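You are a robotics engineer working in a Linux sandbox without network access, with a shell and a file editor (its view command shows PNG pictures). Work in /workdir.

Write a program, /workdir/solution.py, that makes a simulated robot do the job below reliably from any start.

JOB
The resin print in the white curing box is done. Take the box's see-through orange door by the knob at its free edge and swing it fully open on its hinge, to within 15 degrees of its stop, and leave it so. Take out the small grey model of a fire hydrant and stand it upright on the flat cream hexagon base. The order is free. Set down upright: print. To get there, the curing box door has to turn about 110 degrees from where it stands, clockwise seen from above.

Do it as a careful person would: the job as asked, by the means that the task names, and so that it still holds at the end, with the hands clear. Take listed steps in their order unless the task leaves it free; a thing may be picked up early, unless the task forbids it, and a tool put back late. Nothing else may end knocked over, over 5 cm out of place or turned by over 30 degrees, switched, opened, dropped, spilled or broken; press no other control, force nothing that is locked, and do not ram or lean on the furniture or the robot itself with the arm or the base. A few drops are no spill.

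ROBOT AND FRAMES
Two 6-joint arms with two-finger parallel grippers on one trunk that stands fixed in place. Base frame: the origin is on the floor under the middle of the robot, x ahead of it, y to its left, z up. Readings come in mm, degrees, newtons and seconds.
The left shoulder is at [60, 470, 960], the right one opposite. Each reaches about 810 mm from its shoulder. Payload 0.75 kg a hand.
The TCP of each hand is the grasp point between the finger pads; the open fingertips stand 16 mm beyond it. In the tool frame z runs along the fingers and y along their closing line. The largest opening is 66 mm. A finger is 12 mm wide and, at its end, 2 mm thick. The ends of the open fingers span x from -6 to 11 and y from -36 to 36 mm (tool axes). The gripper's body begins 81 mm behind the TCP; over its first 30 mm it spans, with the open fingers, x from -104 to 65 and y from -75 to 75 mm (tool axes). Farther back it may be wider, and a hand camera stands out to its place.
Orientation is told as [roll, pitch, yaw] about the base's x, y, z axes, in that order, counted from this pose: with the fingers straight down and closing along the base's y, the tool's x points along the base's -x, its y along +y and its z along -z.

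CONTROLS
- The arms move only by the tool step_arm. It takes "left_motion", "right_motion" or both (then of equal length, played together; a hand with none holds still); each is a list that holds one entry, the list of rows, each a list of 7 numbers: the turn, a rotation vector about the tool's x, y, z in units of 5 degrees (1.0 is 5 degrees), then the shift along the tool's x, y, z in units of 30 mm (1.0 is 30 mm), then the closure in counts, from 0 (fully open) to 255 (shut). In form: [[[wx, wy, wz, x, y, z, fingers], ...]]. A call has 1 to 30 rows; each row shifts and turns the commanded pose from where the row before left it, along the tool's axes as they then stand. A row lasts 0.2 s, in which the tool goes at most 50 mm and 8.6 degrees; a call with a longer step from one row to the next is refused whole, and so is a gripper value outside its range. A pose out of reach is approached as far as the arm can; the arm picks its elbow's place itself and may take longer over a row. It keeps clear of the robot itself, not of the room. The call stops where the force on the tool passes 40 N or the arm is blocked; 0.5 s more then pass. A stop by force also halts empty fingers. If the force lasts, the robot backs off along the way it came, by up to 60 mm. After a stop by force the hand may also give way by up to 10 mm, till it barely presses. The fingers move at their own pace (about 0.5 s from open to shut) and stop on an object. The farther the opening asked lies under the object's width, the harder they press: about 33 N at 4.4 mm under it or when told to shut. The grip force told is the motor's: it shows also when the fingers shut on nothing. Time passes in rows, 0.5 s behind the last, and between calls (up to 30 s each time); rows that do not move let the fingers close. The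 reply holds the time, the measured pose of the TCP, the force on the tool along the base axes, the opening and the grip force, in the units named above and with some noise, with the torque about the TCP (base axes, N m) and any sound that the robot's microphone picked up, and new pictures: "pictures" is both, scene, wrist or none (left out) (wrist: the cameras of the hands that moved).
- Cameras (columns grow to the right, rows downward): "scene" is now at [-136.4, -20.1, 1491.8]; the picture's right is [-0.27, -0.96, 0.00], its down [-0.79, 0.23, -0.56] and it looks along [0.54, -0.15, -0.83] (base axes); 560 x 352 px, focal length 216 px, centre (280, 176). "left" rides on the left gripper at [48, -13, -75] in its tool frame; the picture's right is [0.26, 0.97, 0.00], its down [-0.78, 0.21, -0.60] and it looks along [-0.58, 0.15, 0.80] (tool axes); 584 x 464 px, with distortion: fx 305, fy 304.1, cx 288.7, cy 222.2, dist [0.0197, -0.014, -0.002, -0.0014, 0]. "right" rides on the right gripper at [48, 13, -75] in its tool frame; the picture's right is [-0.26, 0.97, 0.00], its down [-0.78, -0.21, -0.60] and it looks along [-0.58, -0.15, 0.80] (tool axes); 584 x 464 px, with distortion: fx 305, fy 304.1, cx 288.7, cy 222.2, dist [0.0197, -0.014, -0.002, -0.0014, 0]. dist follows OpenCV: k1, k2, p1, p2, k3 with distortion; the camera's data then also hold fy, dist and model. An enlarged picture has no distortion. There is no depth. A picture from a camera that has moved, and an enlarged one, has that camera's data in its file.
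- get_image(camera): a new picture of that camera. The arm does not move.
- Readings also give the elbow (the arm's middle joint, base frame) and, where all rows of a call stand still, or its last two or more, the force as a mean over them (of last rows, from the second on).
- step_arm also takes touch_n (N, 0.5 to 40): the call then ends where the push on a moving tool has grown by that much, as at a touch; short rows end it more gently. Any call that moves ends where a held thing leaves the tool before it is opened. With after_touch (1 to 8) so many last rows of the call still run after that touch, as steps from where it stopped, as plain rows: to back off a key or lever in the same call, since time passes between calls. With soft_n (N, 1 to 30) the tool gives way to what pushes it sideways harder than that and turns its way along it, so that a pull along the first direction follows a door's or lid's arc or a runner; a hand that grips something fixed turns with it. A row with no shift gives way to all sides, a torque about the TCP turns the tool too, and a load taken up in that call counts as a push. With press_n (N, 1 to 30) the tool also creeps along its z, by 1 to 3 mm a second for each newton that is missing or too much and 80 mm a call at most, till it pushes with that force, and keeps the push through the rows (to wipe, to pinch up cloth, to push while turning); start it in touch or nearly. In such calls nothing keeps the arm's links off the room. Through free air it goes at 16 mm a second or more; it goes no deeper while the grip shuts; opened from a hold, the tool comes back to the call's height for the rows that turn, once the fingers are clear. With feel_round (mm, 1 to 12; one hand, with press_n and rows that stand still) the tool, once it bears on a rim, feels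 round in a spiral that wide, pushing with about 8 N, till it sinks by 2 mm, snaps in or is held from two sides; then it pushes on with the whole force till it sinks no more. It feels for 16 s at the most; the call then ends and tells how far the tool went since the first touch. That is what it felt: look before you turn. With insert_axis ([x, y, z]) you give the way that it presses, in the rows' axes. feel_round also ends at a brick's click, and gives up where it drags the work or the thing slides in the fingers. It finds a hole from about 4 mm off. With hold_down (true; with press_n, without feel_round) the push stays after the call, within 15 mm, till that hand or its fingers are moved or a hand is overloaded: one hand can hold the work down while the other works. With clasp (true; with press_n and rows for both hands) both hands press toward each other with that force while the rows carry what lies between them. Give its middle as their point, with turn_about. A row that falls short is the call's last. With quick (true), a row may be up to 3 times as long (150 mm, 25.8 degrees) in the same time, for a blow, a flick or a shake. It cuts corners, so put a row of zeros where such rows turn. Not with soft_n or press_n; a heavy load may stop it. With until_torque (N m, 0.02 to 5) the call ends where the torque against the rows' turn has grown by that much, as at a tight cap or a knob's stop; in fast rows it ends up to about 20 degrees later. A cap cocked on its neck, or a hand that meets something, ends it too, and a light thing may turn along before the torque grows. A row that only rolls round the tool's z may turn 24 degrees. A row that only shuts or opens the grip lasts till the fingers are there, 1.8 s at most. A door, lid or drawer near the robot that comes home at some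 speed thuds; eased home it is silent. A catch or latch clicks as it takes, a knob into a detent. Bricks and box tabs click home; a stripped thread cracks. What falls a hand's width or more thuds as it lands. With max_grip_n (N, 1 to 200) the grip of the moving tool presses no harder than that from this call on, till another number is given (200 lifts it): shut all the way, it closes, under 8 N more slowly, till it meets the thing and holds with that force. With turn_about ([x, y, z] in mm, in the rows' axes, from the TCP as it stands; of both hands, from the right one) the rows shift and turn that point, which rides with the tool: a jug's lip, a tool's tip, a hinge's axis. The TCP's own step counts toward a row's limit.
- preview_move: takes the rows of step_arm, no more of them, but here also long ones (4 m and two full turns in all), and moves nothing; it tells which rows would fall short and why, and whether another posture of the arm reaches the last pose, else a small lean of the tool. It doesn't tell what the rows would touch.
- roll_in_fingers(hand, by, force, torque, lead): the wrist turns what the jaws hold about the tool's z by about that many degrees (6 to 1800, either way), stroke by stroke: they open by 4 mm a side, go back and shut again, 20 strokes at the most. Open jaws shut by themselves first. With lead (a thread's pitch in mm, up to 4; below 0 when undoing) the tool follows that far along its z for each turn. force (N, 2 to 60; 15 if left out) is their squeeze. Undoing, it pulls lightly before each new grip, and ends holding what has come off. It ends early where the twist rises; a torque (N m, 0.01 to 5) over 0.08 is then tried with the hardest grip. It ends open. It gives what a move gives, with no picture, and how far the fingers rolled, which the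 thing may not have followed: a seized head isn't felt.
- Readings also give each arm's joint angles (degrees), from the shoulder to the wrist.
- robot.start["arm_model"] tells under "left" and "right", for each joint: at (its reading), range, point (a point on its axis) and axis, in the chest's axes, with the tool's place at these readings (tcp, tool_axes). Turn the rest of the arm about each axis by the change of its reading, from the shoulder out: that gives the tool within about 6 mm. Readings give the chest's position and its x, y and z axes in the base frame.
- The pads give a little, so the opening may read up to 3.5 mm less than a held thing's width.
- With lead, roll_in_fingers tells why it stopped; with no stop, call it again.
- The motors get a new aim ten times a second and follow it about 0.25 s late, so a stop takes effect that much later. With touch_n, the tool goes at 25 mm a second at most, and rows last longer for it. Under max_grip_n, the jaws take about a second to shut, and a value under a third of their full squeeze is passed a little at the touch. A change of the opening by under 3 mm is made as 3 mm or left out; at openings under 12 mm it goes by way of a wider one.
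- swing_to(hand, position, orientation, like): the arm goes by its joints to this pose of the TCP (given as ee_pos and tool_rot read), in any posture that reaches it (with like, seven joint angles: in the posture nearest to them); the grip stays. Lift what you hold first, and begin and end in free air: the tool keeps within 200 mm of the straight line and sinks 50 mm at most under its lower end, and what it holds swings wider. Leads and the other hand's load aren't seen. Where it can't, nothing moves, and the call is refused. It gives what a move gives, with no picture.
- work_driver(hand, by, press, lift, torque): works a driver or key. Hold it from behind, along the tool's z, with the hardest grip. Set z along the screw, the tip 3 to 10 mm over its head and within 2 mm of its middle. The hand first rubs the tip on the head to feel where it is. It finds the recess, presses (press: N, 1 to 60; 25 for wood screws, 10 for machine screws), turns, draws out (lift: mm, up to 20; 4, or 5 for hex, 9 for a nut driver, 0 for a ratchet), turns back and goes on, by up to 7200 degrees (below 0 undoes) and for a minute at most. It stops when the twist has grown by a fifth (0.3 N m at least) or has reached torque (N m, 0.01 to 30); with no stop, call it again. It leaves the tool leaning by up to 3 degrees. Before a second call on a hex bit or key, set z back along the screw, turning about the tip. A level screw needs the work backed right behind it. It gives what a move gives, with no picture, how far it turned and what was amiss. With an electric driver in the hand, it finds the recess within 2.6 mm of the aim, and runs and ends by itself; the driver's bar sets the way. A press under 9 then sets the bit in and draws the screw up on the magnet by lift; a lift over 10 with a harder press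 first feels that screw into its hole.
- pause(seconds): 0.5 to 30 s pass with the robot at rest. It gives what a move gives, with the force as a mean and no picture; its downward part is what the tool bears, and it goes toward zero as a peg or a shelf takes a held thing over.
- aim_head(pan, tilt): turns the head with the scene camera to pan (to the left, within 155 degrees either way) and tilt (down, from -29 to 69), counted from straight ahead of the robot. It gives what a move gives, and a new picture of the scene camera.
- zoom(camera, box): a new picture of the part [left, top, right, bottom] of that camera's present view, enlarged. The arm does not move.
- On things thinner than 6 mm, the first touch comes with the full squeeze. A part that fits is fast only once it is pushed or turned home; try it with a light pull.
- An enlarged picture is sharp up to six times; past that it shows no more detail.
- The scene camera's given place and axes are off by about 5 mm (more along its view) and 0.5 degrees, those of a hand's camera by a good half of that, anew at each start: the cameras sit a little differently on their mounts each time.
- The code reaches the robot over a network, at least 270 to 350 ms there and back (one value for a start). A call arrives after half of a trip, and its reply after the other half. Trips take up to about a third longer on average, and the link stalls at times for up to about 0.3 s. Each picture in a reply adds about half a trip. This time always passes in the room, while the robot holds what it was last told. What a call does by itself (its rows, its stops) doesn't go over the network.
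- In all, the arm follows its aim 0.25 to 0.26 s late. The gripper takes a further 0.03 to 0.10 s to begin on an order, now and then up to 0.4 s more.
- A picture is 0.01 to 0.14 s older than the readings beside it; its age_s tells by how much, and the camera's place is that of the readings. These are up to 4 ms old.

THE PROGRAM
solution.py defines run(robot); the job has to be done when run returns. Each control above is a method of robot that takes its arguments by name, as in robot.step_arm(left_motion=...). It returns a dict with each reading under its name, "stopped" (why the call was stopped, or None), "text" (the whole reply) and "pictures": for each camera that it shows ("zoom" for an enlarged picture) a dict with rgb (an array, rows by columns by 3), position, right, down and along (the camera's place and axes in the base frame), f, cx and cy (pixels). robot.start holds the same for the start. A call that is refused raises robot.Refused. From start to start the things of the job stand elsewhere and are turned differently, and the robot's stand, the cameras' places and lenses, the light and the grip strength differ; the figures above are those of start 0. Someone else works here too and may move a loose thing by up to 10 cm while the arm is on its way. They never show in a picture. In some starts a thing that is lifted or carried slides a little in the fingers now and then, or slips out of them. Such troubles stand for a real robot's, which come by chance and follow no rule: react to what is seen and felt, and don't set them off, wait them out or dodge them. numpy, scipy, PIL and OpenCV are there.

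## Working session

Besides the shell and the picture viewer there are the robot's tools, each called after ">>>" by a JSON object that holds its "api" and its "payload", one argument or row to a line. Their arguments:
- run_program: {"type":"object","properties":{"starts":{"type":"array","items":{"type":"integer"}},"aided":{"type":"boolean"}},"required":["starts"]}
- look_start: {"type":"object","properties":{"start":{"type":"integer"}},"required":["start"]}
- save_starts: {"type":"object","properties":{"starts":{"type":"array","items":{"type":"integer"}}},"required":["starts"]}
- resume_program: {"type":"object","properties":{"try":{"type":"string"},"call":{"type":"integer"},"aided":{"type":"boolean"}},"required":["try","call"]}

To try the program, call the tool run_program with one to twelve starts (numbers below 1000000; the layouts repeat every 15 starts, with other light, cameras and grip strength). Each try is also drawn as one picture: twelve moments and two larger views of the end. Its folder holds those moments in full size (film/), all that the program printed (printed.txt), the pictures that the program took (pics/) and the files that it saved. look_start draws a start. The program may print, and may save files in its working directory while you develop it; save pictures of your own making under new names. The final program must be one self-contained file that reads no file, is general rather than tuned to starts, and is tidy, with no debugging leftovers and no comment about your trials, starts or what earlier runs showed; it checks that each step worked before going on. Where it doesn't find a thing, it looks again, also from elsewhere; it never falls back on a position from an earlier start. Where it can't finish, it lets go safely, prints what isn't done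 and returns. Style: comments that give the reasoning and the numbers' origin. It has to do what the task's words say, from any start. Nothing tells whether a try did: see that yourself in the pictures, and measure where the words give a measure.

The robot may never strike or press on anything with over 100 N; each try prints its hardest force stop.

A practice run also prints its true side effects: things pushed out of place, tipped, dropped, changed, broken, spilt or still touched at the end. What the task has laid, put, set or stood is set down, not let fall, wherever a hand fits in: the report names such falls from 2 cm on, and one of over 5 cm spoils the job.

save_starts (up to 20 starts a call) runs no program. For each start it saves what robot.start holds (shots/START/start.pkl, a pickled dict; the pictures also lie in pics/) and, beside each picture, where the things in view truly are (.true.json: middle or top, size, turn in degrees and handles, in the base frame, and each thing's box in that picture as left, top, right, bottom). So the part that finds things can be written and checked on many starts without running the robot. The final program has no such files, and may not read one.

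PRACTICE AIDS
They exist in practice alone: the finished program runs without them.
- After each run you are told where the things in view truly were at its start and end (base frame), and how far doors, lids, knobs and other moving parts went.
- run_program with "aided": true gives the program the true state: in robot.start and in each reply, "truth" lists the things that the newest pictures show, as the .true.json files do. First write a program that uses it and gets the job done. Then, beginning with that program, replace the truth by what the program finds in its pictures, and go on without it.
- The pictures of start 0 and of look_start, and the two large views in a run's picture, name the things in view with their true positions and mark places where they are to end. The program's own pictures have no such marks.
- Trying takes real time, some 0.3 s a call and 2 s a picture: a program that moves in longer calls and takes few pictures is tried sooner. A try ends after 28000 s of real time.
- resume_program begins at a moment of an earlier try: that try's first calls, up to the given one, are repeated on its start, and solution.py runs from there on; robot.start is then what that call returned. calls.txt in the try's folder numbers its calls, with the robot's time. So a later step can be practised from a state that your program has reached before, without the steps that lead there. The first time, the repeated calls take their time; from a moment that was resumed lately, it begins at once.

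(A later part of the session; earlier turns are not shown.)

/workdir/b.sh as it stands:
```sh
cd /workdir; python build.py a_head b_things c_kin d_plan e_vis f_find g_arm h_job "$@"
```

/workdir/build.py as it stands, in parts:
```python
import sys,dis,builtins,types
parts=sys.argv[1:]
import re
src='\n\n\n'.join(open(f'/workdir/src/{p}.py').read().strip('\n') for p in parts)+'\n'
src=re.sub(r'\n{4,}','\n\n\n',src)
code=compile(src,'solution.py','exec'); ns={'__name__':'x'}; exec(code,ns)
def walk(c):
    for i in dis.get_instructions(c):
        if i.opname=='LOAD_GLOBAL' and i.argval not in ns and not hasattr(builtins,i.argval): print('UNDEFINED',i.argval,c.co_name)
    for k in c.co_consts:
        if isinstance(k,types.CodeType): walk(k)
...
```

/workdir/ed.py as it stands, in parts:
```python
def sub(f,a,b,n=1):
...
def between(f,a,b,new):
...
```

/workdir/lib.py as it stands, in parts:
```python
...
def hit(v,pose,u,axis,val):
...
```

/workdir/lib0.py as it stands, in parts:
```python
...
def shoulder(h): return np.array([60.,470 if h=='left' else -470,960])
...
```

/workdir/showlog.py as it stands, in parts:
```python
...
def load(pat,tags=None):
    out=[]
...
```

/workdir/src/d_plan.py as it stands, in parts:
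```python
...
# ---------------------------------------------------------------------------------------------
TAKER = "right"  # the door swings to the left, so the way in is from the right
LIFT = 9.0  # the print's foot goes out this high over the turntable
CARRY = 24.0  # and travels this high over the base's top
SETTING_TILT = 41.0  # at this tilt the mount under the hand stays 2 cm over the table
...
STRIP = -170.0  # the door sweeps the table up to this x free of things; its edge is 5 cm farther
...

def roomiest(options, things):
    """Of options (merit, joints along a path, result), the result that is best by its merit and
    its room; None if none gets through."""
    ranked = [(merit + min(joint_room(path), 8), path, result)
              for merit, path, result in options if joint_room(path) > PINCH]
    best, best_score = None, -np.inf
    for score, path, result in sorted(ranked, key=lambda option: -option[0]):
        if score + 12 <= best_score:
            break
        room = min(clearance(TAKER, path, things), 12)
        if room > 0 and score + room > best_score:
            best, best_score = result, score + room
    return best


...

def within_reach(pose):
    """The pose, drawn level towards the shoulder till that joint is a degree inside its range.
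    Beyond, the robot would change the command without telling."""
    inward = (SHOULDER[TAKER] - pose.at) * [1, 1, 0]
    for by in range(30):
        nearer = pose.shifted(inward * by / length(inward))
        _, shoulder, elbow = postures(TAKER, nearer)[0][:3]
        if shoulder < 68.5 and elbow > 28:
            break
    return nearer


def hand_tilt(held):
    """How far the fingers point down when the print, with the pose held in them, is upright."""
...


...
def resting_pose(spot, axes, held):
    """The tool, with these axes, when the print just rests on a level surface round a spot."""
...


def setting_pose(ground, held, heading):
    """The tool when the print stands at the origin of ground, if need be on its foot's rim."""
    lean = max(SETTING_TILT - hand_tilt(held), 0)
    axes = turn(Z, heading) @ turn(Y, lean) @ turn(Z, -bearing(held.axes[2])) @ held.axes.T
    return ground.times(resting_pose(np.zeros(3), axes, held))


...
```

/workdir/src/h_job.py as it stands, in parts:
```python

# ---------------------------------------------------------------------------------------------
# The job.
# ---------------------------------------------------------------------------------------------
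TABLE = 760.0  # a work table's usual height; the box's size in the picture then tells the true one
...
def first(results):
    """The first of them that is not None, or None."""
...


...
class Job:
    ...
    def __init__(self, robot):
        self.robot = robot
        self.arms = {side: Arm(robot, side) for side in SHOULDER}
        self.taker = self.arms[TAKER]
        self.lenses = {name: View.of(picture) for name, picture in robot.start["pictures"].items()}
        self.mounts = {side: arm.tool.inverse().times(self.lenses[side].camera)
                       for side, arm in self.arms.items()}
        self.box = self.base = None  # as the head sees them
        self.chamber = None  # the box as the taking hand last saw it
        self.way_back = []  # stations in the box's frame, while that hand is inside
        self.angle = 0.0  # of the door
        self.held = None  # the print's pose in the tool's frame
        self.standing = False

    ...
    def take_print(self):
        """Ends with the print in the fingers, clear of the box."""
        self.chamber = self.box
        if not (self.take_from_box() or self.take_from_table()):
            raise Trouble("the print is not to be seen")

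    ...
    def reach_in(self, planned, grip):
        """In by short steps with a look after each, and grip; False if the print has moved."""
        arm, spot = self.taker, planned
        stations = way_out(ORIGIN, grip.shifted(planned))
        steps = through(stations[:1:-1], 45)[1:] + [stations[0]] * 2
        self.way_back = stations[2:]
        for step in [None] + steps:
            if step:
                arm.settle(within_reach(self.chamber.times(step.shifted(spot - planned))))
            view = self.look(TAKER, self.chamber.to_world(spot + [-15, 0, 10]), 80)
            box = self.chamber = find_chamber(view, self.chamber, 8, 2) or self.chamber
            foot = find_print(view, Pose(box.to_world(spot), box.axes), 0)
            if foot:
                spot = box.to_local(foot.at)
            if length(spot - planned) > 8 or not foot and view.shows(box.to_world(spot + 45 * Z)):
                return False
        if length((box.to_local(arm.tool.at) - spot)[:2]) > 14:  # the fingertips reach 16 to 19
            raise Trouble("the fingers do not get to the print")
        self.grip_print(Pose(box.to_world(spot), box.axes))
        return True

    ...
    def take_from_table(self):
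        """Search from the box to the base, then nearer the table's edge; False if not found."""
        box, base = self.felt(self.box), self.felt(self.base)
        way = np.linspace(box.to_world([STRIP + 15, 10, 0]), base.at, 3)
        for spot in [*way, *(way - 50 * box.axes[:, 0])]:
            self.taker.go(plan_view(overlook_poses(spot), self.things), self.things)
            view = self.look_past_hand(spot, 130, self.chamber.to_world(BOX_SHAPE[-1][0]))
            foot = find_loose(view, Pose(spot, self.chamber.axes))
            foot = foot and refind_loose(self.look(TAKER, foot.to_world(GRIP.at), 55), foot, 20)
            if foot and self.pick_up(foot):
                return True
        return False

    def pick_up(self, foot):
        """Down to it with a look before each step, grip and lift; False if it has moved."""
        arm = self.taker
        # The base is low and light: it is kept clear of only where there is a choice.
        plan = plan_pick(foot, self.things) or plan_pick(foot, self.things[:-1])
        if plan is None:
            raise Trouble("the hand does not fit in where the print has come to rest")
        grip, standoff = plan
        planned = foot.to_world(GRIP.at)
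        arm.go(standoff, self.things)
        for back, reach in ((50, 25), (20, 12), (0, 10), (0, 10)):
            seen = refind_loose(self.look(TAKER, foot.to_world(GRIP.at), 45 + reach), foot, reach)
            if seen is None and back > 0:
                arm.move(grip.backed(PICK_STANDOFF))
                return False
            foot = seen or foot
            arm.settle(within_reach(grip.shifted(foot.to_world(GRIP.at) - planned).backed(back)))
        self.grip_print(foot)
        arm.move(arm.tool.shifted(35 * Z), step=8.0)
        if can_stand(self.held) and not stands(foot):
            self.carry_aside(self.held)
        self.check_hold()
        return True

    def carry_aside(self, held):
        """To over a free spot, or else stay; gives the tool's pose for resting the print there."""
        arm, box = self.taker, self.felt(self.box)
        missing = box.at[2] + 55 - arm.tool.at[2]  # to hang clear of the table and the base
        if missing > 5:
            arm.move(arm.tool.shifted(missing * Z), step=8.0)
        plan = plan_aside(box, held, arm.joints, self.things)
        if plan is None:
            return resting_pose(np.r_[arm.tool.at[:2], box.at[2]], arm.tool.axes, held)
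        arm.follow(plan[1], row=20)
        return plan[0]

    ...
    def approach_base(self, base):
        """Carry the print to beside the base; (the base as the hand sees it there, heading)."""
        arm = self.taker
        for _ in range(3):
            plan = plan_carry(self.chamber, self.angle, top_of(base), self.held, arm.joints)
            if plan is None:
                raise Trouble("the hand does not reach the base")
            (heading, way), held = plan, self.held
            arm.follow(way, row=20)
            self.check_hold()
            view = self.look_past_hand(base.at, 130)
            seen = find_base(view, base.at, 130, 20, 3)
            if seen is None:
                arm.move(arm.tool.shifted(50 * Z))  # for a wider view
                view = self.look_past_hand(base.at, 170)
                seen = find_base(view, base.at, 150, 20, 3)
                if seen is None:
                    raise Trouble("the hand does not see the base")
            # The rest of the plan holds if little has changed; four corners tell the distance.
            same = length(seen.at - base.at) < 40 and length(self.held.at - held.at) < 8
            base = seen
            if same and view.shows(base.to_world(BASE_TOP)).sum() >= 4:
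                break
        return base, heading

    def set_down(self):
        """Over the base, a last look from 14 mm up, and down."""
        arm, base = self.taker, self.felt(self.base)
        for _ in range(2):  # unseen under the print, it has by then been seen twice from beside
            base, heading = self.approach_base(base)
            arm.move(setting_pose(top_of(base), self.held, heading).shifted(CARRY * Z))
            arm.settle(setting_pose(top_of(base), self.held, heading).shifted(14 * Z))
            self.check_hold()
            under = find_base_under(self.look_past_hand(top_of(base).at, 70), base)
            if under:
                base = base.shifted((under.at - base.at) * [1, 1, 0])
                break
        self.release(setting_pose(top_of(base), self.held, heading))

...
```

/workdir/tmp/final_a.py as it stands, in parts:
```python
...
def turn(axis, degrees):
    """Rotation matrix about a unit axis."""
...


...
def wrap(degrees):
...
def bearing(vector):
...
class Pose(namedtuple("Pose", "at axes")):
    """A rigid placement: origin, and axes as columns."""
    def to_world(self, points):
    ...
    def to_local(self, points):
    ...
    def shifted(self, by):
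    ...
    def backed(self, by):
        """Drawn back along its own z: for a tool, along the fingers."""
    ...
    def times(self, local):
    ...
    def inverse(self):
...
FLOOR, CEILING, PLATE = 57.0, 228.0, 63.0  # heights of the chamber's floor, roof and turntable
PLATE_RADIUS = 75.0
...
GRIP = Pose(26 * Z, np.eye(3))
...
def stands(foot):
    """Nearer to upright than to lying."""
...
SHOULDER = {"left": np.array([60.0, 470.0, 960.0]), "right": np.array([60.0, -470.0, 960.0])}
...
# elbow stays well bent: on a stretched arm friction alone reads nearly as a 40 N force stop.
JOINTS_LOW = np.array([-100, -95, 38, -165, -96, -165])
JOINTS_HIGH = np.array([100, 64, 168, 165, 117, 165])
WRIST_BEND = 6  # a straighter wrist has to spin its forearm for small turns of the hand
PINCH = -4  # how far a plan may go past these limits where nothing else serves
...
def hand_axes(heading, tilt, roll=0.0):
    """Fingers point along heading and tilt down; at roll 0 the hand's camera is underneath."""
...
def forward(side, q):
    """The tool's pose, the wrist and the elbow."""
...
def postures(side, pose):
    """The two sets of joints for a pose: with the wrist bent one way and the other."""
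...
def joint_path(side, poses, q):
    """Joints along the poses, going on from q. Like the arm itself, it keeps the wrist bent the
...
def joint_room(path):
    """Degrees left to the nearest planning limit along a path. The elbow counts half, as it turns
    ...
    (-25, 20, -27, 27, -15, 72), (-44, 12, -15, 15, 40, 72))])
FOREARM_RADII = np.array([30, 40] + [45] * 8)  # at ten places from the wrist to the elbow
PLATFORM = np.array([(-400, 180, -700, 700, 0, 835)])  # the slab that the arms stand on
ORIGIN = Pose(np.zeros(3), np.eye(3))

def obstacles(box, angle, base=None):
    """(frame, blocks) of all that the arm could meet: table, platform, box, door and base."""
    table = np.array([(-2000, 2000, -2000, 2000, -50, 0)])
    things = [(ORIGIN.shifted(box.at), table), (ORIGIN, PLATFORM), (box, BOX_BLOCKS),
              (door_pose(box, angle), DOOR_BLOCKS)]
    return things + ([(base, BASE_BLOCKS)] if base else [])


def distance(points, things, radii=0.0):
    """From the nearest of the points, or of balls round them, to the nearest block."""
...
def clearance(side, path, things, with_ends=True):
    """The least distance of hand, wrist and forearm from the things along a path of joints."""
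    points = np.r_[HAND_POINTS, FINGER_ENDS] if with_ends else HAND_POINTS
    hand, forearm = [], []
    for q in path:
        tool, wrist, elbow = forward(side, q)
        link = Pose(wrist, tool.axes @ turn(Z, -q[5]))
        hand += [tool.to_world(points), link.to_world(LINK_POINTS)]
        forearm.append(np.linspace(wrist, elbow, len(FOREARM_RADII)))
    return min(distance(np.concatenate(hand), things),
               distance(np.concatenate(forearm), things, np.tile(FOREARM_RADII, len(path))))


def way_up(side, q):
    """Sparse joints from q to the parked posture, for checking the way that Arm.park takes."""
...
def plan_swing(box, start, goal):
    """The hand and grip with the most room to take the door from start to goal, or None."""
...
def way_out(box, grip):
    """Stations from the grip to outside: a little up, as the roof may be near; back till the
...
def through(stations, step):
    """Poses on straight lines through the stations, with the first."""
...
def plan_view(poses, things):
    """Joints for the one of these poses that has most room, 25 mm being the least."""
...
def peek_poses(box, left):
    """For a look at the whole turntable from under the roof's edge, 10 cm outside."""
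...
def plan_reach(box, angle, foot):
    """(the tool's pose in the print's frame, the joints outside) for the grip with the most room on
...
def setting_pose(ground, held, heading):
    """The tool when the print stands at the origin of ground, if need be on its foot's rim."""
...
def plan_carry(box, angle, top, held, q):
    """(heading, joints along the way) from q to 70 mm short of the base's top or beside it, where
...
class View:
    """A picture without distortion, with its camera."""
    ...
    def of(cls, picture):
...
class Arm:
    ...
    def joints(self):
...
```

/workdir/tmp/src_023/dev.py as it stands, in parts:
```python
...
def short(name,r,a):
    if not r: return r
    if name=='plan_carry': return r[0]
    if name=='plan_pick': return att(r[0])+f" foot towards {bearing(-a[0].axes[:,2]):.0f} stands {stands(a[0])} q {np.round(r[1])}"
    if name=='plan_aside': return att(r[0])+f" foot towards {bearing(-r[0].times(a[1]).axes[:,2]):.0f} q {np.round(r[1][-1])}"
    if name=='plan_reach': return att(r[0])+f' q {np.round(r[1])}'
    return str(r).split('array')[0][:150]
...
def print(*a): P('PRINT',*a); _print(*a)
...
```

View /workdir/tmp/m.png

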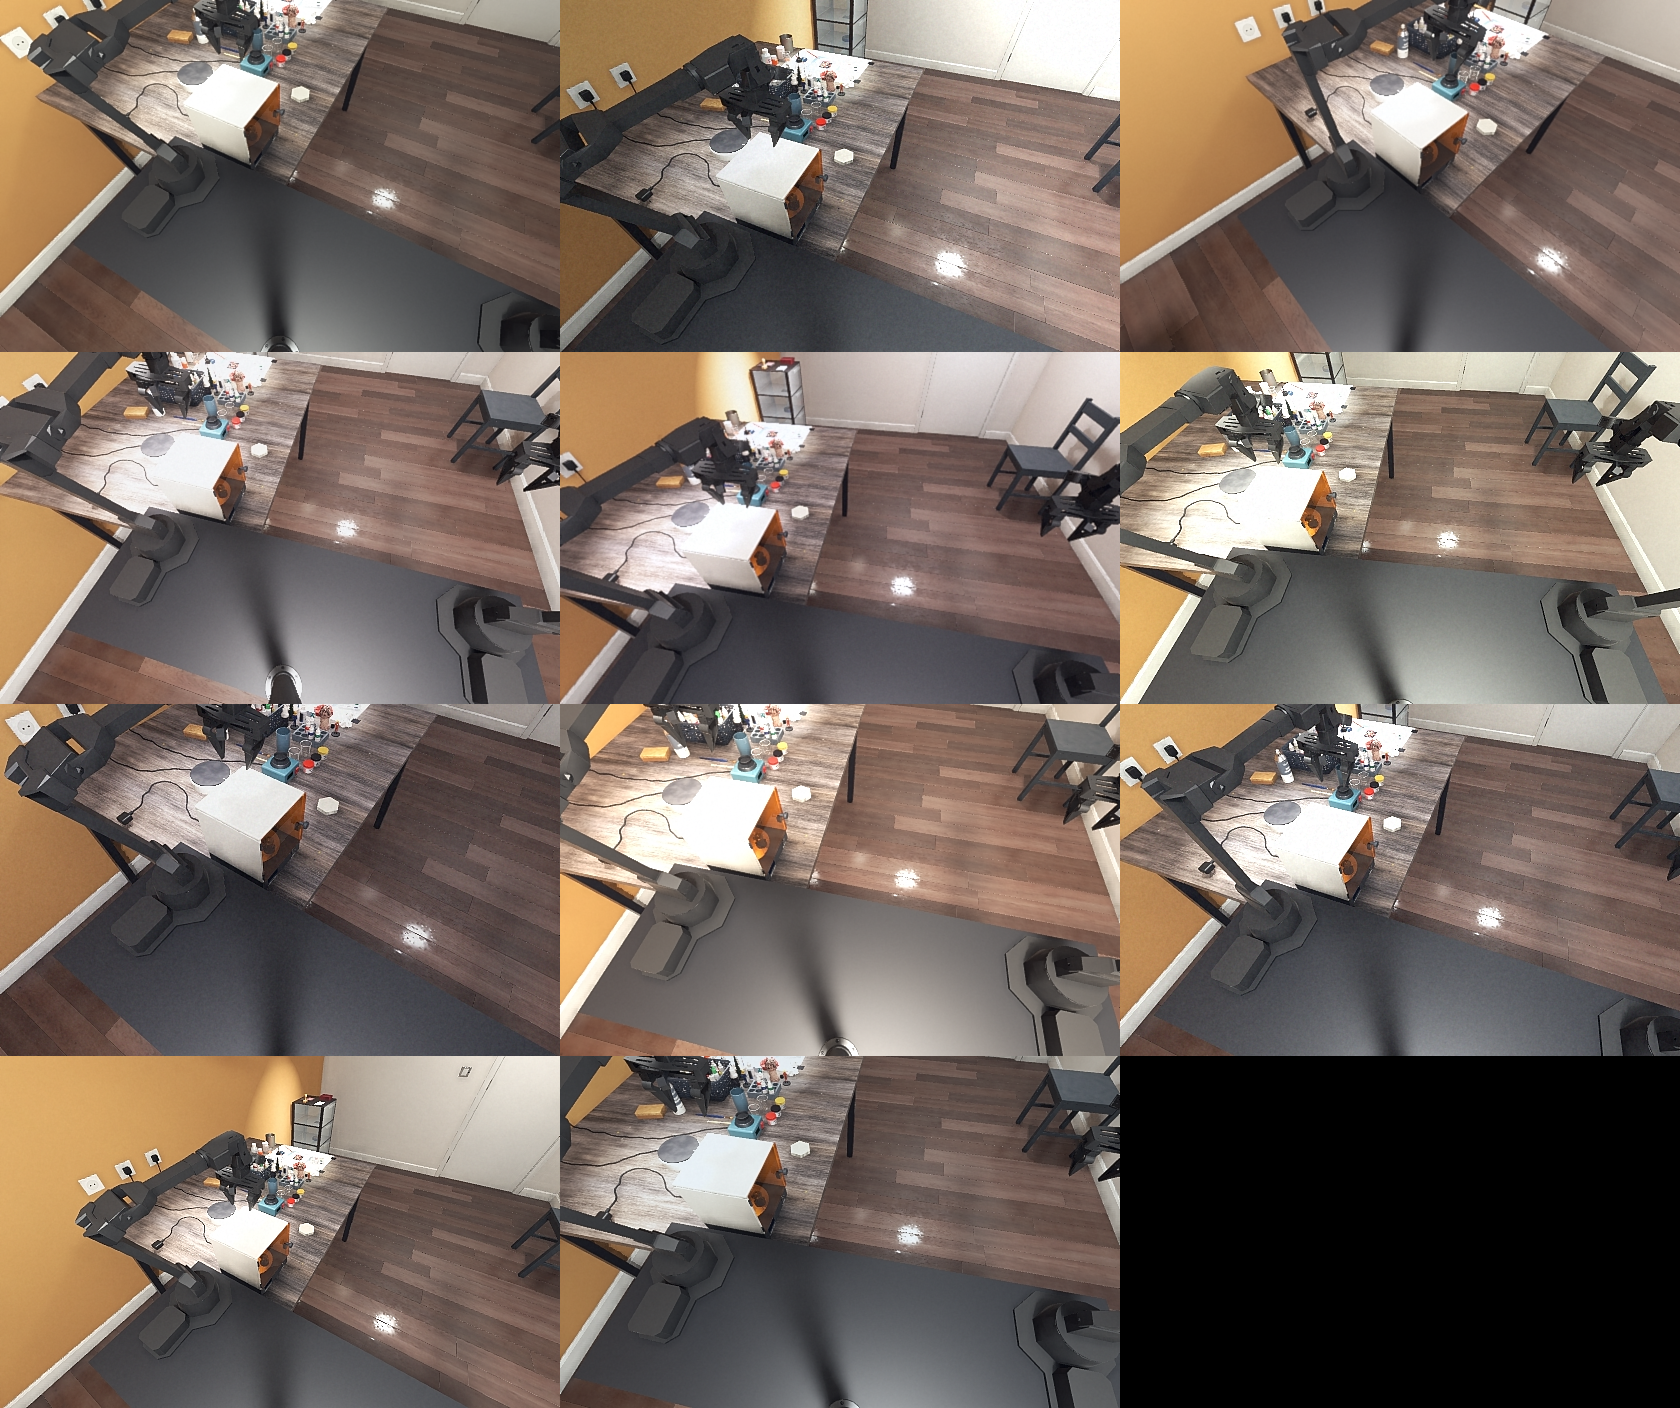

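```bash
cd /workdir && cp -r src tmp/src_024 && cat > t21.py <<'E'
from lib import *
import lib
box=Pose(np.array([301,420,760.]),turn(Z,89.5)); base=Pose(np.array([628,337,760.]),np.eye(3))
def att(p): z=p.axes[:,2]; return f"{p.at-GRIP.at} head {bearing(z):.0f} tilt {-np.degrees(np.arcsin(z[2])):.0f}"
lib.TAKER='left'
for W in (100,140):
    JOINTS_LOW[0],JOINTS_HIGH[0]=-W,W
    for a,b in ((0,52),(0,40),(0,30),(52,106),(52,102),(52,98),(52,77),(77,106),(77,98),(0,77),(0,98)):
        t=time.time(); r=plan_swing(box,a,b); print(W,a,b,r and (r[:4],np.round(r.joints)),round(time.time()-t,1))
things=obstacles(box,100,base)
for left in (-10,25,-50):
    q=plan_view(peek_poses(box,left),things); print('peek',left,q,joint_room([q]),clearance('left',[q]+way_up('left',q),things))
for p in [(-50,0),(-27,-14),(13,-4),(0,-38),(10,24),(28,11),(0,40),(40,0)]:
    t=time.time(); foot=Pose(box.to_world([*p,PLATE]),box.axes); r=plan_reach(box,100,foot)
    if r:
        path=joint_path('left',through(way_out(box,foot.times(r[0])),15)[::-1],r[1])
        held=r[0].inverse(); c=plan_carry(box,100,Pose(base.at+14*Z,np.eye(3)),held,r[1])
        print('  ',p,att(r[0]),np.round(path[0]).astype(int),np.round(path[-1]).astype(int),'jr',round(joint_room(path)),'cl',round(clearance('left',path,obstacles(box,100)),1),'carry',c and (c[0],np.round(c[1][-1])),round(time.time()-t,1))
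    else: print('  ',p,None,round(time.time()-t,1))
E
python t21.py
```

```text
100 0 52 (('left', 50, 0, 52), array([ -48.,   26.,   81.,   26.,  103., -139.])) 0.3
100 0 40 (('left', 50, 0, 40), array([ -48.,   26.,   81.,   26.,  103., -139.])) 0.2
100 0 30 (('left', 50, 0, 30), array([ -48.,   26.,   81.,   26.,  103., -139.])) 0.3
100 52 106 None 0.2
100 52 102 None 0.2
100 52 98 (('right', 50, 30, 98), array([71., 28., 84., -5., 20., 48.])) 0.2
100 52 77 (('right', 50, 30, 77), array([71., 28., 84., -5., 20., 48.])) 0.3
100 77 106 None 0.1
100 77 98 (('right', 50, 30, 98), array([ 89.,  28.,  84., -52.,  43., 119.])) 0.2
100 0 77 (('left', 50, 0, 77), array([ -48.,   26.,   81.,   26.,  103., -139.])) 0.3
100 0 98 None 0.3
140 0 52 (('left', 50, 0, 52), array([ -48.,   26.,   81.,   26.,  103., -139.])) 0.5
140 0 40 (('left', 50, 0, 40), array([ -48.,   26.,   81.,   26.,  103., -139.])) 0.4
140 0 30 (('left', 50, 0, 30), array([ -48.,   26.,   81.,   26.,  103., -139.])) 0.4
140 52 106 (('left', 50, 0, 106), array([ -77.,   17.,   95.,   36.,   87., -123.])) 0.3
140 52 102 (('left', 40, 0, 102), array([ -81.,   23.,   94.,   42.,   92., -128.])) 0.3
140 52 98 (('left', 40, 0, 98), array([ -81.,   23.,   94.,   42.,   92., -128.])) 0.3
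140 52 77 (('left', 40, 0, 77), array([ -81.,   23.,   94.,   42.,   92., -128.])) 0.4
140 77 106 (('left', 40, 15, 106), array([ -95.,   20.,   99.,   43.,   92., -111.])) 0.4
140 77 98 (('left', 40, 15, 98), array([ -95.,   20.,   99.,   43.,   92., -111.])) 0.5
140 0 77 (('left', 50, 0, 77), array([ -48.,   26.,   81.,   26.,  103., -139.])) 0.4
140 0 98 (('left', 50, 0, 98), array([ -48.,   26.,   81.,   26.,  103., -139.])) 0.4
peek -10 [-64.7  28.1  85.1  40.1 115.2  42.1] 1.8180689138788324 41.68980101769518
peek 25 [-63.8  30.   81.7  28.8 123.9  30.4] -6.864818897003801 27.547230655878984
peek -50 [-57.8  35.5  72.1  39.7 121.3  43.6] -4.3234548219972595 82.35089514783765
   (-50, 0) [-3.7  0.   3.3] head 0 tilt 42 [-56  29 103  25  91  25] [-47  20 121  32  79  26] jr 26 cl 13.9 carry None 5.5
   (-27, -14) [0. 0. 0.] head -15 tilt 42 [-58  27 107  33  84  32] [-46  16 130  43  70  31] jr 33 cl 9.0 carry None 5.0
   (13, -4) [-8.2  0.9  3.7] head -6 tilt 24 [-60  38  98  34 103  25] [-45  26 128  46  84  20] jr 14 cl 8.7 carry None 7.8
   (0, -38) [-8.7  9.3  7.6] head -21 tilt 39 [-60  26 108  38  84  34] [-44  15 133  51  68  32] jr 33 cl 4.1 carry None 8.0
   (10, 24) [-4.4 -6.5  2.3] head 6 tilt 27 [-57  38  95  25 105  20] [-43  26 126  37  85  19] jr 12 cl 5.2 carry None 9.6
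   (28, 11) [-11.    0.    4.9] head 0 tilt 24 [-59  39  96  30 105  23] [-43  26 129  42  85  19] jr 12 cl 0.3 carry None 13.1
   (0, 40) [-4.2 -1.6  2.3] head 21 tilt 27 [-53  39  94  15 109  12] [-40  27 122  26  90  15] jr 8 cl 2.7 carry None 10.3
   (40, 0) None 8.2
```

```bash
cd /workdir && cat > t22.py <<'E'
from lib import *
box=Pose(np.array([301,420,760.]),turn(Z,89.5)); base=Pose(np.array([628,337,760.]),np.eye(3)); top=Pose(base.at+14*Z,np.eye(3))
things=obstacles(box,100)[1:]
for tilt in (42,55,65):
  held=GRIP.times(Pose(np.zeros(3),hand_axes(0,tilt,180))).inverse()
  print('tilt',tilt)
  for h in range(-120,151,15):
    end=setting_pose(top,held,h); s=''
    for q in postures('left',end):
        tool,w,e=forward('left',q)
        s+=f"  {np.round(q).astype(int)} jr {joint_room([q]):.0f} cl {clearance('left',[q],things):.0f}"
    print(h,s)
E
python t22.py
```

```text
tilt 42
-120   [  0  81  11 -43 110 -67] jr -17 cl -45  [   0   81   11  137 -110  113] jr -17 cl -45
-105   [  1  81  11 -47 100 -77] jr -17 cl -45  [   1   81   11  133 -100  103] jr -17 cl -45
-90   [  2  61  52 -50  76 -72] jr 3 cl -13  [  2  61  52 130 -76 108] jr 3 cl -13
-75   [  1  53  69 -57  60 -73] jr 11 cl 4  [  1  53  69 123 -60 107] jr 11 cl 4
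-60   [ -1  47  82 -66  45 -73] jr 17 cl 3  [ -1  47  82 114 -45 107] jr 17 cl 3
-45   [ -3  43  91 -78  30 -73] jr 21 cl -5  [ -3  43  91 102 -30 107] jr 21 cl -5
-30   [ -8  40  97 -99  17 -66] jr 11 cl -12  [ -8  40  97  81 -17 114] jr 11 cl -12
-15   [ -13   39   99 -163    6  -15] jr 0 cl -22  [-13  39  99  17  -6 165] jr 0 cl -22
0   [-18  39  98 106  14  61] jr 8 cl -26  [ -18   39   98  -74  -14 -119] jr 8 cl -26
15   [-22  42  93  82  27  72] jr 21 cl -25  [ -22   42   93  -98  -27 -108] jr 21 cl -25
30   [-25  46  84  69  41  73] jr 18 cl -16  [ -25   46   84 -111  -41 -107] jr 18 cl -16
45   [-27  51  73  59  56  73] jr 13 cl -6  [ -27   51   73 -121  -56 -107] jr 13 cl -6
60   [-28  59  56  51  72  72] jr 5 cl -9  [ -28   59   56 -129  -72 -108] jr 5 cl -9
75   [-28  72  30  47  91  73] jr -8 cl -45  [ -28   72   30 -133  -91 -107] jr -8 cl -45
90   [-26  81  11  44 108  70] jr -17 cl -29  [ -26   81   11 -136 -108 -110] jr -17 cl -29
105   [-24  81  11  40 116  59] jr -17 cl -40  [ -24   81   11 -140 -116 -121] jr -20 cl -40
120   [-22  81  11  33 124  48] jr -17 cl -39  [ -22   81   11 -147 -124 -132] jr -28 cl -39
135   [-19  81  11  25 130  34] jr -17 cl -33  [ -19   81   11 -155 -130 -146] jr -34 cl -33
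150   [-17  81  11  14 134  19] jr -17 cl -37  [ -17   81   11 -166 -134 -161] jr -38 cl -37
tilt 55
-120   [ -3  78  11 -32 105 -68] jr -14 cl -45  [  -3   78   11  148 -105  112] jr -14 cl -45
-105   [ -2  69  30 -34  90 -74] jr -5 cl -35  [ -2  69  30 146 -90 106] jr -5 cl -35
-90   [ -2  58  52 -37  73 -80] jr 6 cl 4  [ -2  58  52 143 -73 100] jr 6 cl 4
-75   [ -2  51  66 -40  58 -87] jr 13 cl 18  [ -2  51  66 140 -58  93] jr 13 cl 18
-60   [ -4  46  76 -42  45 -96] jr 18 cl 19  [ -4  46  76 138 -45  84] jr 18 cl 19
-45   [  -6   43   83  -42   33 -109] jr 21 cl 16  [ -6  43  83 138 -33  71] jr 21 cl 16
-30   [  -9   40   88  -33   22 -131] jr 16 cl 12  [ -9  40  88 147 -22  49] jr 16 cl 12
-15   [ -13   39   90   -5   16 -174] jr -9 cl 7  [-13  39  90 175 -16   6] jr -10 cl 7
0   [-16  40  89  29  20 139] jr 14 cl 4  [ -16   40   89 -151  -20  -41] jr 14 cl 4
15   [-20  42  85  41  30 113] jr 22 cl 5  [ -20   42   85 -139  -30  -67] jr 22 cl 5
30   [-22  45  78  43  42  99] jr 19 cl 4  [ -22   45   78 -137  -42  -81] jr 19 cl 4
45   [-24  50  68  41  55  89] jr 14 cl 5  [ -24   50   68 -139  -55  -91] jr 14 cl 5
60   [-24  56  56  38  69  81] jr 8 cl -1  [ -24   56   56 -142  -69  -99] jr 8 cl -1
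75   [-24  66  37  35  85  75] jr -2 cl -26  [ -24   66   37 -145  -85 -105] jr -2 cl -26
90   [-24  78  11  33 104  71] jr -14 cl -43  [ -24   78   11 -147 -104 -109] jr -14 cl -43
105   [-22  78  11  29 111  58] jr -14 cl -39  [ -22   78   11 -151 -111 -122] jr -15 cl -39
120   [-20  78  11  24 116  45] jr -14 cl -35  [ -20   78   11 -156 -116 -135] jr -20 cl -35
135   [-18  78  11  18 121  32] jr -14 cl -35  [ -18   78   11 -162 -121 -148] jr -25 cl -35
150   [-16  78  11  10 124  17] jr -14 cl -39  [ -16   78   11 -170 -124 -163] jr -28 cl -39
tilt 65
-120   [ -6  77  11 -23 102 -68] jr -13 cl -45  [  -6   77   11  157 -102  112] jr -13 cl -45
-105   [ -5  65  35 -25  85 -77] jr -1 cl -12  [ -5  65  35 155 -85 103] jr -1 cl -12
-90   [ -5  57  51 -26  72 -87] jr 6 cl 12  [ -5  57  51 154 -72  93] jr 6 cl 12
-75   [ -5  52  61 -27  61 -98] jr 12 cl 23  [ -5  52  61 153 -61  82] jr 12 cl 23
-60   [  -7   48   69  -26   50 -112] jr 16 cl 27  [ -7  48  69 154 -50  68] jr 11 cl 27
-45   [  -8   45   75  -22   42 -129] jr 19 cl 28  [ -8  45  75 158 -42  51] jr 7 cl 28
-30   [ -10   43   79  -14   35 -150] jr 15 cl 25  [-10  43  79 166 -35  30] jr -1 cl 25
-15   [ -13   42   80   -2   33 -177] jr -12 cl 23  [-13  42  80 178 -33   3] jr -13 cl 23
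0   [-15  43  79  11  34 156] jr 9 cl 21  [ -15   43   79 -169  -34  -24] jr -4 cl 21
15   [-18  44  76  21  40 134] jr 19 cl 20  [ -18   44   76 -159  -40  -46] jr 6 cl 20
30   [-19  47  71  26  48 116] jr 16 cl 20  [ -19   47   71 -154  -48  -64] jr 11 cl 20
45   [-21  51  63  27  58 101] jr 13 cl 15  [ -21   51   63 -153  -58  -79] jr 12 cl 15
60   [-21  56  53  27  69  89] jr 8 cl 8  [ -21   56   53 -153  -69  -91] jr 8 cl 8
75   [-21  63  40  25  82  79] jr 1 cl -9  [ -21   63   40 -155  -82 -101] jr 1 cl -9
90   [-21  77  11  24 101  72] jr -13 cl -37  [ -21   77   11 -156 -101 -108] jr -13 cl -37
105   [-20  77  11  21 106  58] jr -13 cl -34  [ -20   77   11 -159 -106 -122] jr -13 cl -34
120   [-19  77  11  17 110  45] jr -13 cl -34  [ -19   77   11 -163 -110 -135] jr -14 cl -34
135   [-17  77  11  12 114  31] jr -13 cl -37  [ -17   77   11 -168 -114 -149] jr -18 cl -37
150   [-15  77  11   7 116  16] jr -13 cl -39  [ -15   77   11 -173 -116 -164] jr -20 cl -39
```

```bash
cd /workdir && cat > t23.py <<'E'
from lib import *
for k,px in ((43,(280,348)),(148,(283,333))):
    s=pickle.load(open(f'shots/{k}/start.pkl','rb')); v=View.of(s['pictures']['scene'])
    print(v.camera.at,hit(v,ORIGIN,px,2,835),hit(v,ORIGIN,(px[0]+18,px[1]),2,835))
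E
python t23.py; cat > /tmp/e.py <<'E'
from ed import *
import re
sub('c_kin','np.array([-100, -95, 38, -165, -96, -165])','np.array([-165, -95, 38, -165, -96, -165])')
sub('c_kin','np.array([100, 64, 168, 165, 117, 165])','np.array([165, 64, 168, 165, 117, 165])')
sub('c_kin','''FOREARM_RADII = np.array([30, 40] + [45] * 8)  # at ten places from the wrist to the elbow
PLATFORM = np.array([(-400, 180, -700, 700, 0, 835)])  # the slab that the arms stand on
''','''# At ten places from the wrist to the elbow, and eight more on to the shoulder.
ARM_RADII = np.array([30, 40] + [45] * 8 + [25] * 8)
# The slab that the arms stand on, and the post that bears the head.
TRUNK = np.array([(-400, 180, -700, 700, 0, 835), (-250, -100, -60, 60, 0, 1600)])
''')
sub('c_kin','table, platform, box','table, trunk, box')
sub('c_kin','(ORIGIN, PLATFORM)','(ORIGIN, TRUNK)')
sub('c_kin','''    """The least distance of hand, wrist and forearm from the things along a path of joints."""''',
'''    """The least distance of hand and arm from the things along a path of joints."""''')
sub('c_kin','hand, forearm = [], []','hand, arm = [], []')
sub('c_kin','''        forearm.append(np.linspace(wrist, elbow, len(FOREARM_RADII)))''','''        arm += [np.linspace(wrist, elbow, 10), np.linspace(elbow, SHOULDER[side], 10)[1:-1]]''')
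sub('c_kin','distance(np.concatenate(forearm), things, np.tile(FOREARM_RADII, len(path)))','distance(np.concatenate(arm), things, np.tile(ARM_RADII, len(path)))')

sub('d_plan','''TAKER = "right"  # the door swings to the left, so the way in is from the right
''','')
s=open('src/d_plan.py').read().replace('TAKER','side')
for f in ('roomiest','plan_view','overlook_poses','plan_reach','within_reach','plan_carry','plan_pick','plan_aside'):
    s=s.replace(f'{f}(',f'{f}(side, ')
open('src/d_plan.py','w').write(s)
between('d_plan','def setting_pose','''
# ---------------------------------------------------------------------------------------------
# Planning for a print that has slipped''','''def setting_pose(ground, held, heading, tilt=SETTING_TILT):
    """The tool, tilted by at least so much, when the print stands at the origin of ground, if need
    be on its foot's rim."""
    lean = max(tilt - hand_tilt(held), 0)
    axes = turn(Z, heading) @ turn(Y, lean) @ turn(Z, -bearing(held.axes[2])) @ held.axes.T
    return ground.times(resting_pose(np.zeros(3), axes, held))


def setting_attitudes(side, box, top, held, things):
    """Lists of (heading, tilt) at which the arm has room to set the print down, the least lean
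    first. A steeper hand lifts the forearm over the box. The hand never comes from behind the
    base, where the table is crowded."""
    least = max(SETTING_TILT, hand_tilt(held))
    for tilt in [SETTING_TILT, *np.arange(least + 7, hand_tilt(held) + 22, 7)]:
        headings = bearing(box.axes[:, 0]) + np.arange(-85, 86, 10)
        yield [(heading, tilt) for heading in headings if any(
            joint_room([q]) > PINCH and clearance(side, [q], things) - 12 > PINCH
            for q in postures(side, setting_pose(top, held, heading, tilt)))]


def plan_carry(side, box, angle, top, held, q):
    """((heading, tilt), joints along the way) from q to 70 mm short of the base's top or beside it,
    where the print does not hide it from the hand's camera; or None. In case it slips, the print
    travels low, and near the box rather than near the table's edge."""
    start = forward(side, q)[0]
    things = obstacles(box, angle)[1:]  # the height over the table is given by the base
    sink = (top.at[2] + CARRY - start.to_world(held.at)[2]) * Z
    cramp = max(-joint_room([q]), 0)  # the first steps need be no roomier than the start
    best, best_score = None, -np.inf
    for attitudes in setting_attitudes(side, box, top, held, things):
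        for early, (heading, tilt), aside, wide in itertools.product(
                (0, 0.5), attitudes, (0, -30, 30, -60), (0, 25)):
            end = setting_pose(top, held, heading, tilt)
            hover = end.shifted(CARRY * Z - 70 * turn(Z, heading + aside) @ X)
            away, swing = -wide * box.axes[:, 0], wrap(bearing(start.axes[:, 2]) - heading)
            outermost = box.to_local(hover.shifted(away).to_world(held.at))[0]
            cost = (early + wide / 15 + abs(swing) / 50 + abs(aside) / 30
                    + max(STRIP - outermost, 0) / 4)
            if 15 - cost <= best_score:
                continue
            # Early is the share of its turn that the hand makes while it sinks.
            low = Pose(start.at + sink + away, turn(Z, swing * (1 - early)) @ hover.axes)
            way = joint_path(side, through([start, low, hover.shifted(away), hover], 20)[1:], q)
            setting = through([hover, end.shifted(CARRY * Z), end, end.backed(60)], 30)
            rest = joint_path(side, setting, way[-1])
            room = min(joint_room(way[:4]) + cramp, joint_room((way + rest)[4:]), 15)
            if room > PINCH and room - cost > best_score:
                feet = [forward(side, joints)[0].to_world(held.at) for joints in way + rest[:4]]
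                room = min(room, clearance(side, way[2::2] + rest, things) - 12,
                           distance(feet, things) - 35)
                if room > PINCH and room - cost > best_score:
                    best, best_score = ((heading, tilt), way), room - cost
        if best:
            break
    return best

''')
sub('d_plan','''def within_reach(''','''def choose_taker(box, angle):
    """The door swings to the left, so the right hand has the freer way in. The left one serves
    where that does not get to the front of the turntable."""
    front = box.times(Pose(np.array([-PLATE_RADIUS / 2, 0, PLATE]), np.eye(3)))
    return "right" if plan_reach("right", box, angle, front) else "left"


def within_reach(''')

s=open('src/h_job.py').read()
s=s.replace('self.taker = self.arms[TAKER]','self.taker = self.arms["right"]  # the arm that fetches the print').replace('TAKER','self.taker.side')
for f in ('plan_view','overlook_poses','plan_reach','within_reach','plan_carry','plan_pick','plan_aside'):
    s=s.replace(f'{f}(',f'{f}(self.taker.side, ')
open('src/h_job.py','w').write(s)
sub('h_job','''        self.chamber = self.box
''','''        self.taker = self.arms[choose_taker(self.box, self.angle)]
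        self.chamber = self.box
''')
sub('h_job','(heading, way), held','(attitude, way), held')
sub('h_job','return base, heading','return base, attitude')
sub('h_job','base, heading = self','base, attitude = self')
sub('h_job','self.held, heading)','self.held, *attitude)',5)
sub('h_job','as the hand sees it there, heading)','as the hand sees it there, attitude)')
sub('dev','a[0].axes[:,2]):.0f} stands {stands(a[0])}','a[1].axes[:,2]):.0f} stands {stands(a[1])}')
sub('dev','r[0].times(a[1])','r[0].times(a[2])')
E
python /tmp/e.py; sh b.sh; awk 'length>100{print FILENAME":"FNR": "length": "$0}' src/[a-h]_*.py; cat > t21.py <<'E'
from lib import *
box=Pose(np.array([301,420,760.]),turn(Z,89.5)); base=Pose(np.array([628,337,760.]),np.eye(3))
def att(p): z=p.axes[:,2]; return f"{p.at-GRIP.at} head {bearing(z):.0f} tilt {-np.degrees(np.arcsin(z[2])):.0f}"
for a,b in ((0,52),(52,106),(52,102),(95,106)):
    t=time.time(); r=plan_swing(box,a,b); print(a,b,r and (r[:4],np.round(r.joints)),round(time.time()-t,1))
t=time.time(); print(choose_taker(box,100),time.time()-t)
things=obstacles(box,100,base)
for p in [(-50,0),(-27,-14),(13,-4),(0,-38),(10,24),(28,11),(0,40)]:
    foot=Pose(box.to_world([*p,PLATE]),box.axes); r=plan_reach('left',box,100,foot); t=time.time()
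    if r:
        path=joint_path('left',through(way_out(box,foot.times(r[0])),15)[::-1],r[1])
        held=r[0].inverse(); c=plan_carry('left',box,100,Pose(base.at+14*Z,np.eye(3)),held,r[1])
        print('  ',p,att(r[0]),'carry',c and (np.round(c[0]),np.round(c[1][-1]),joint_room(c[1]),clearance('left',c[1],things[1:-1])),round(time.time()-t,1))
    else: print('  ',p,None,round(time.time()-t,1))
E
python t21.py
```

```text
[-145.6   32.3 1487.4] [-185.9   11.   835. ] [-167.7  -23.5  835. ]
[-141.6   17.9 1485.8] [-209.4   -8.2  835. ] [-197.9  -50.6  835. ]
1532 lines
src/h_job.py:203: 111:             self.taker.go(plan_view(self.taker.side, peek_poses(self.chamber, left), self.things), self.things)
src/h_job.py:239: 107:                 arm.settle(within_reach(self.taker.side, self.chamber.times(step.shifted(spot - planned))))
src/h_job.py:294: 118:             self.taker.go(plan_view(self.taker.side, overlook_poses(self.taker.side, spot), self.things), self.things)
src/h_job.py:297: 106:             foot = foot and refind_loose(self.look(self.taker.side, foot.to_world(GRIP.at), 55), foot, 20)
src/h_job.py:306: 114:         plan = plan_pick(self.taker.side, foot, self.things) or plan_pick(self.taker.side, foot, self.things[:-1])
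src/h_job.py:313: 108:             seen = refind_loose(self.look(self.taker.side, foot.to_world(GRIP.at), 45 + reach), foot, reach)
src/h_job.py:318: 114:             arm.settle(within_reach(self.taker.side, grip.shifted(foot.to_world(GRIP.at) - planned).backed(back)))
src/h_job.py:344: 109:             plan = plan_carry(self.taker.side, self.chamber, self.angle, top_of(base), self.held, arm.joints)
0 52 (('left', 50, 0, 52), array([ -48.,   26.,   81.,   26.,  103., -139.])) 0.5
52 106 (('left', 40, 0, 106), array([ -81.,   23.,   94.,   42.,   92., -128.])) 0.4
52 102 (('left', 40, 0, 102), array([ -81.,   23.,   94.,   42.,   92., -128.])) 0.4
95 106 (('left', 40, -15, 106), array([-111.,   -2.,  131., -123.,  -69.,   37.])) 0.7
left 3.2100229263305664
   (-50, 0) [-3.7  0.   3.3] head 0 tilt 42 carry (array([44., 56.]), array([-30.,  43.,  76.,  39.,  58.,  85.]), np.float64(18.90747513341799), np.float64(10.217003607633586)) 2.7
   (-27, -14) [0. 0. 0.] head -15 tilt 42 carry (array([44., 56.]), array([-30.,  43.,  76.,  39.,  58.,  85.]), np.float64(18.82738678185249), np.float64(7.428344856488798)) 2.5
   (13, -4) [-8.2  0.9  3.7] head -6 tilt 24 carry None 0.0
   (0, -38) [-8.7  9.3  7.6] head -21 tilt 39 carry (array([44., 55.]), array([-31.,  48.,  65.,  38.,  63.,  88.]), np.float64(13.335487195033402), np.float64(16.994419487903183)) 2.7
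   (10, 24) [-4.4 -6.5  2.3] head 6 tilt 27 carry None 0.0
   (28, 11) [-11.    0.    4.9] head 0 tilt 24 carry None 0.0
   (0, 40) [-4.2 -1.6  2.3] head 21 tilt 27 carry None 0.1
```

```bash
cd /workdir && sh b.sh dev
```

```text
1605 lines
```

>>> {"api": "run_program", "payload": {
  "starts": [43],
  "aided": true
}}

```text
start 43: the program ran to its end; ended at 367 s after 161 calls; force stops 8, the hardest at 42 N; side effects: none; picture: runs/028_start43/film.png
truly, at the start (base frame, mm): curing box door middle [304.0, 316.0, 906.0], turned to 0.0 degrees (shut 0.0, open 110.0); bare hexagon base middle [628.0, 337.0, 767.0], turned 20.0 degrees; curing box middle [301.0, 420.0, 877.0], turned 89.0 degrees; unpainted plaque middle [570.0, 515.0, 762.0], turned 6.0 degrees
truly, at the end (base frame, mm): curing box door middle [188.0, 219.0, 906.0], turned to 87.6 degrees (shut 0.0, open 110.0); hydrant print middle [292.0, 370.0, 851.0], turned 85.0 degrees; bare hexagon base middle [628.0, 337.0, 767.0], turned 20.0 degrees; curing box middle [297.0, 419.0, 877.0], turned 86.0 degrees; curing plate middle [297.0, 419.0, 821.0], turned to -1.0 degrees (shut 0.0, open 360.0); turntable platter middle [505.0, 780.0, 801.0], turned to -0.0 degrees (shut 0.0, open 360.0); curing box cord middle [329.0, 787.0, 771.0]
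truly, parts that move: curing box door turns from 0 (shut) to 110 (open) degrees: 0 at the start, 0 to 94.7 on the way, 87.6 at the end; start key slides from 0 (shut) to 2 (open) mm: -0 at the start, -0 to -0 on the way, -0 at the end; shaker switch turns from -9 (shut) to 9 (open) degrees: -9 at the start, -9 to -9 on the way, -9 at the end; shaker cup slides from 0 (shut) to 4 (open) mm: -0 at the start, -0 to -0 on the way, -0 at the end; turntable switch turns from -9 (shut) to 9 (open) degrees: -9 at the start, -9 to -9 on the way, -9 at the end; turntable platter turns from 0 (shut) to 360 (open) degrees: -0 at the start, -0 to -0 on the way, -0 at the end; curing plate turns from 0 (shut) to 360 (open) degrees: -1.7 at the start, -1.8 to -1 on the way, -1 at the end
Trouble: the left arm stopped in row 7 (left hand): the held thing left the tool; the commanded pose is now the measured one.
Trouble: the left arm stopped in row 5 (left hand): the force on the tool passed its limit at 40 N (the readings are from after the stop); the commanded pose is now the measured one.
Trouble: the left arm stopped in row 5 (left hand): the force on the tool passed its limit at 40 N (the readings are from after the stop); the commanded pose is now the measured one.
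Trouble: the left arm stopped in row 5 (left hand): the force on the tool passed its limit at 40 N (the readings are from after the stop); the commanded pose is now the measured one.
Trouble: the left arm stopped in row 5 (left hand): the force on the tool passed its limit at 40 N (the readings are from after the stop); the commanded pose is now the measured one.
Trouble: the left arm stopped in row 5 (left hand): the force on the tool passed its limit at 42 N (the readings are from after the stop); the commanded pose is now the measured one.
Trouble: the left arm stopped in row 5 (left hand): the force on the tool passed its limit at 40 N (the readings are from after the stop); the commanded pose is now the measured one.
Trouble: the left arm stopped in row 5 (left hand): the force on the tool passed its limit at 40 N (the readings are from after the stop); the commanded pose is now the measured one.
Trouble: the left arm stopped in row 5 (left hand): the force on the tool passed its limit at 40 N (the readings are from after the stop); the commanded pose is now the measured one.
Not done: the door is open by only about 89 degrees.
Not done: the print has not been seen standing on the base.
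```

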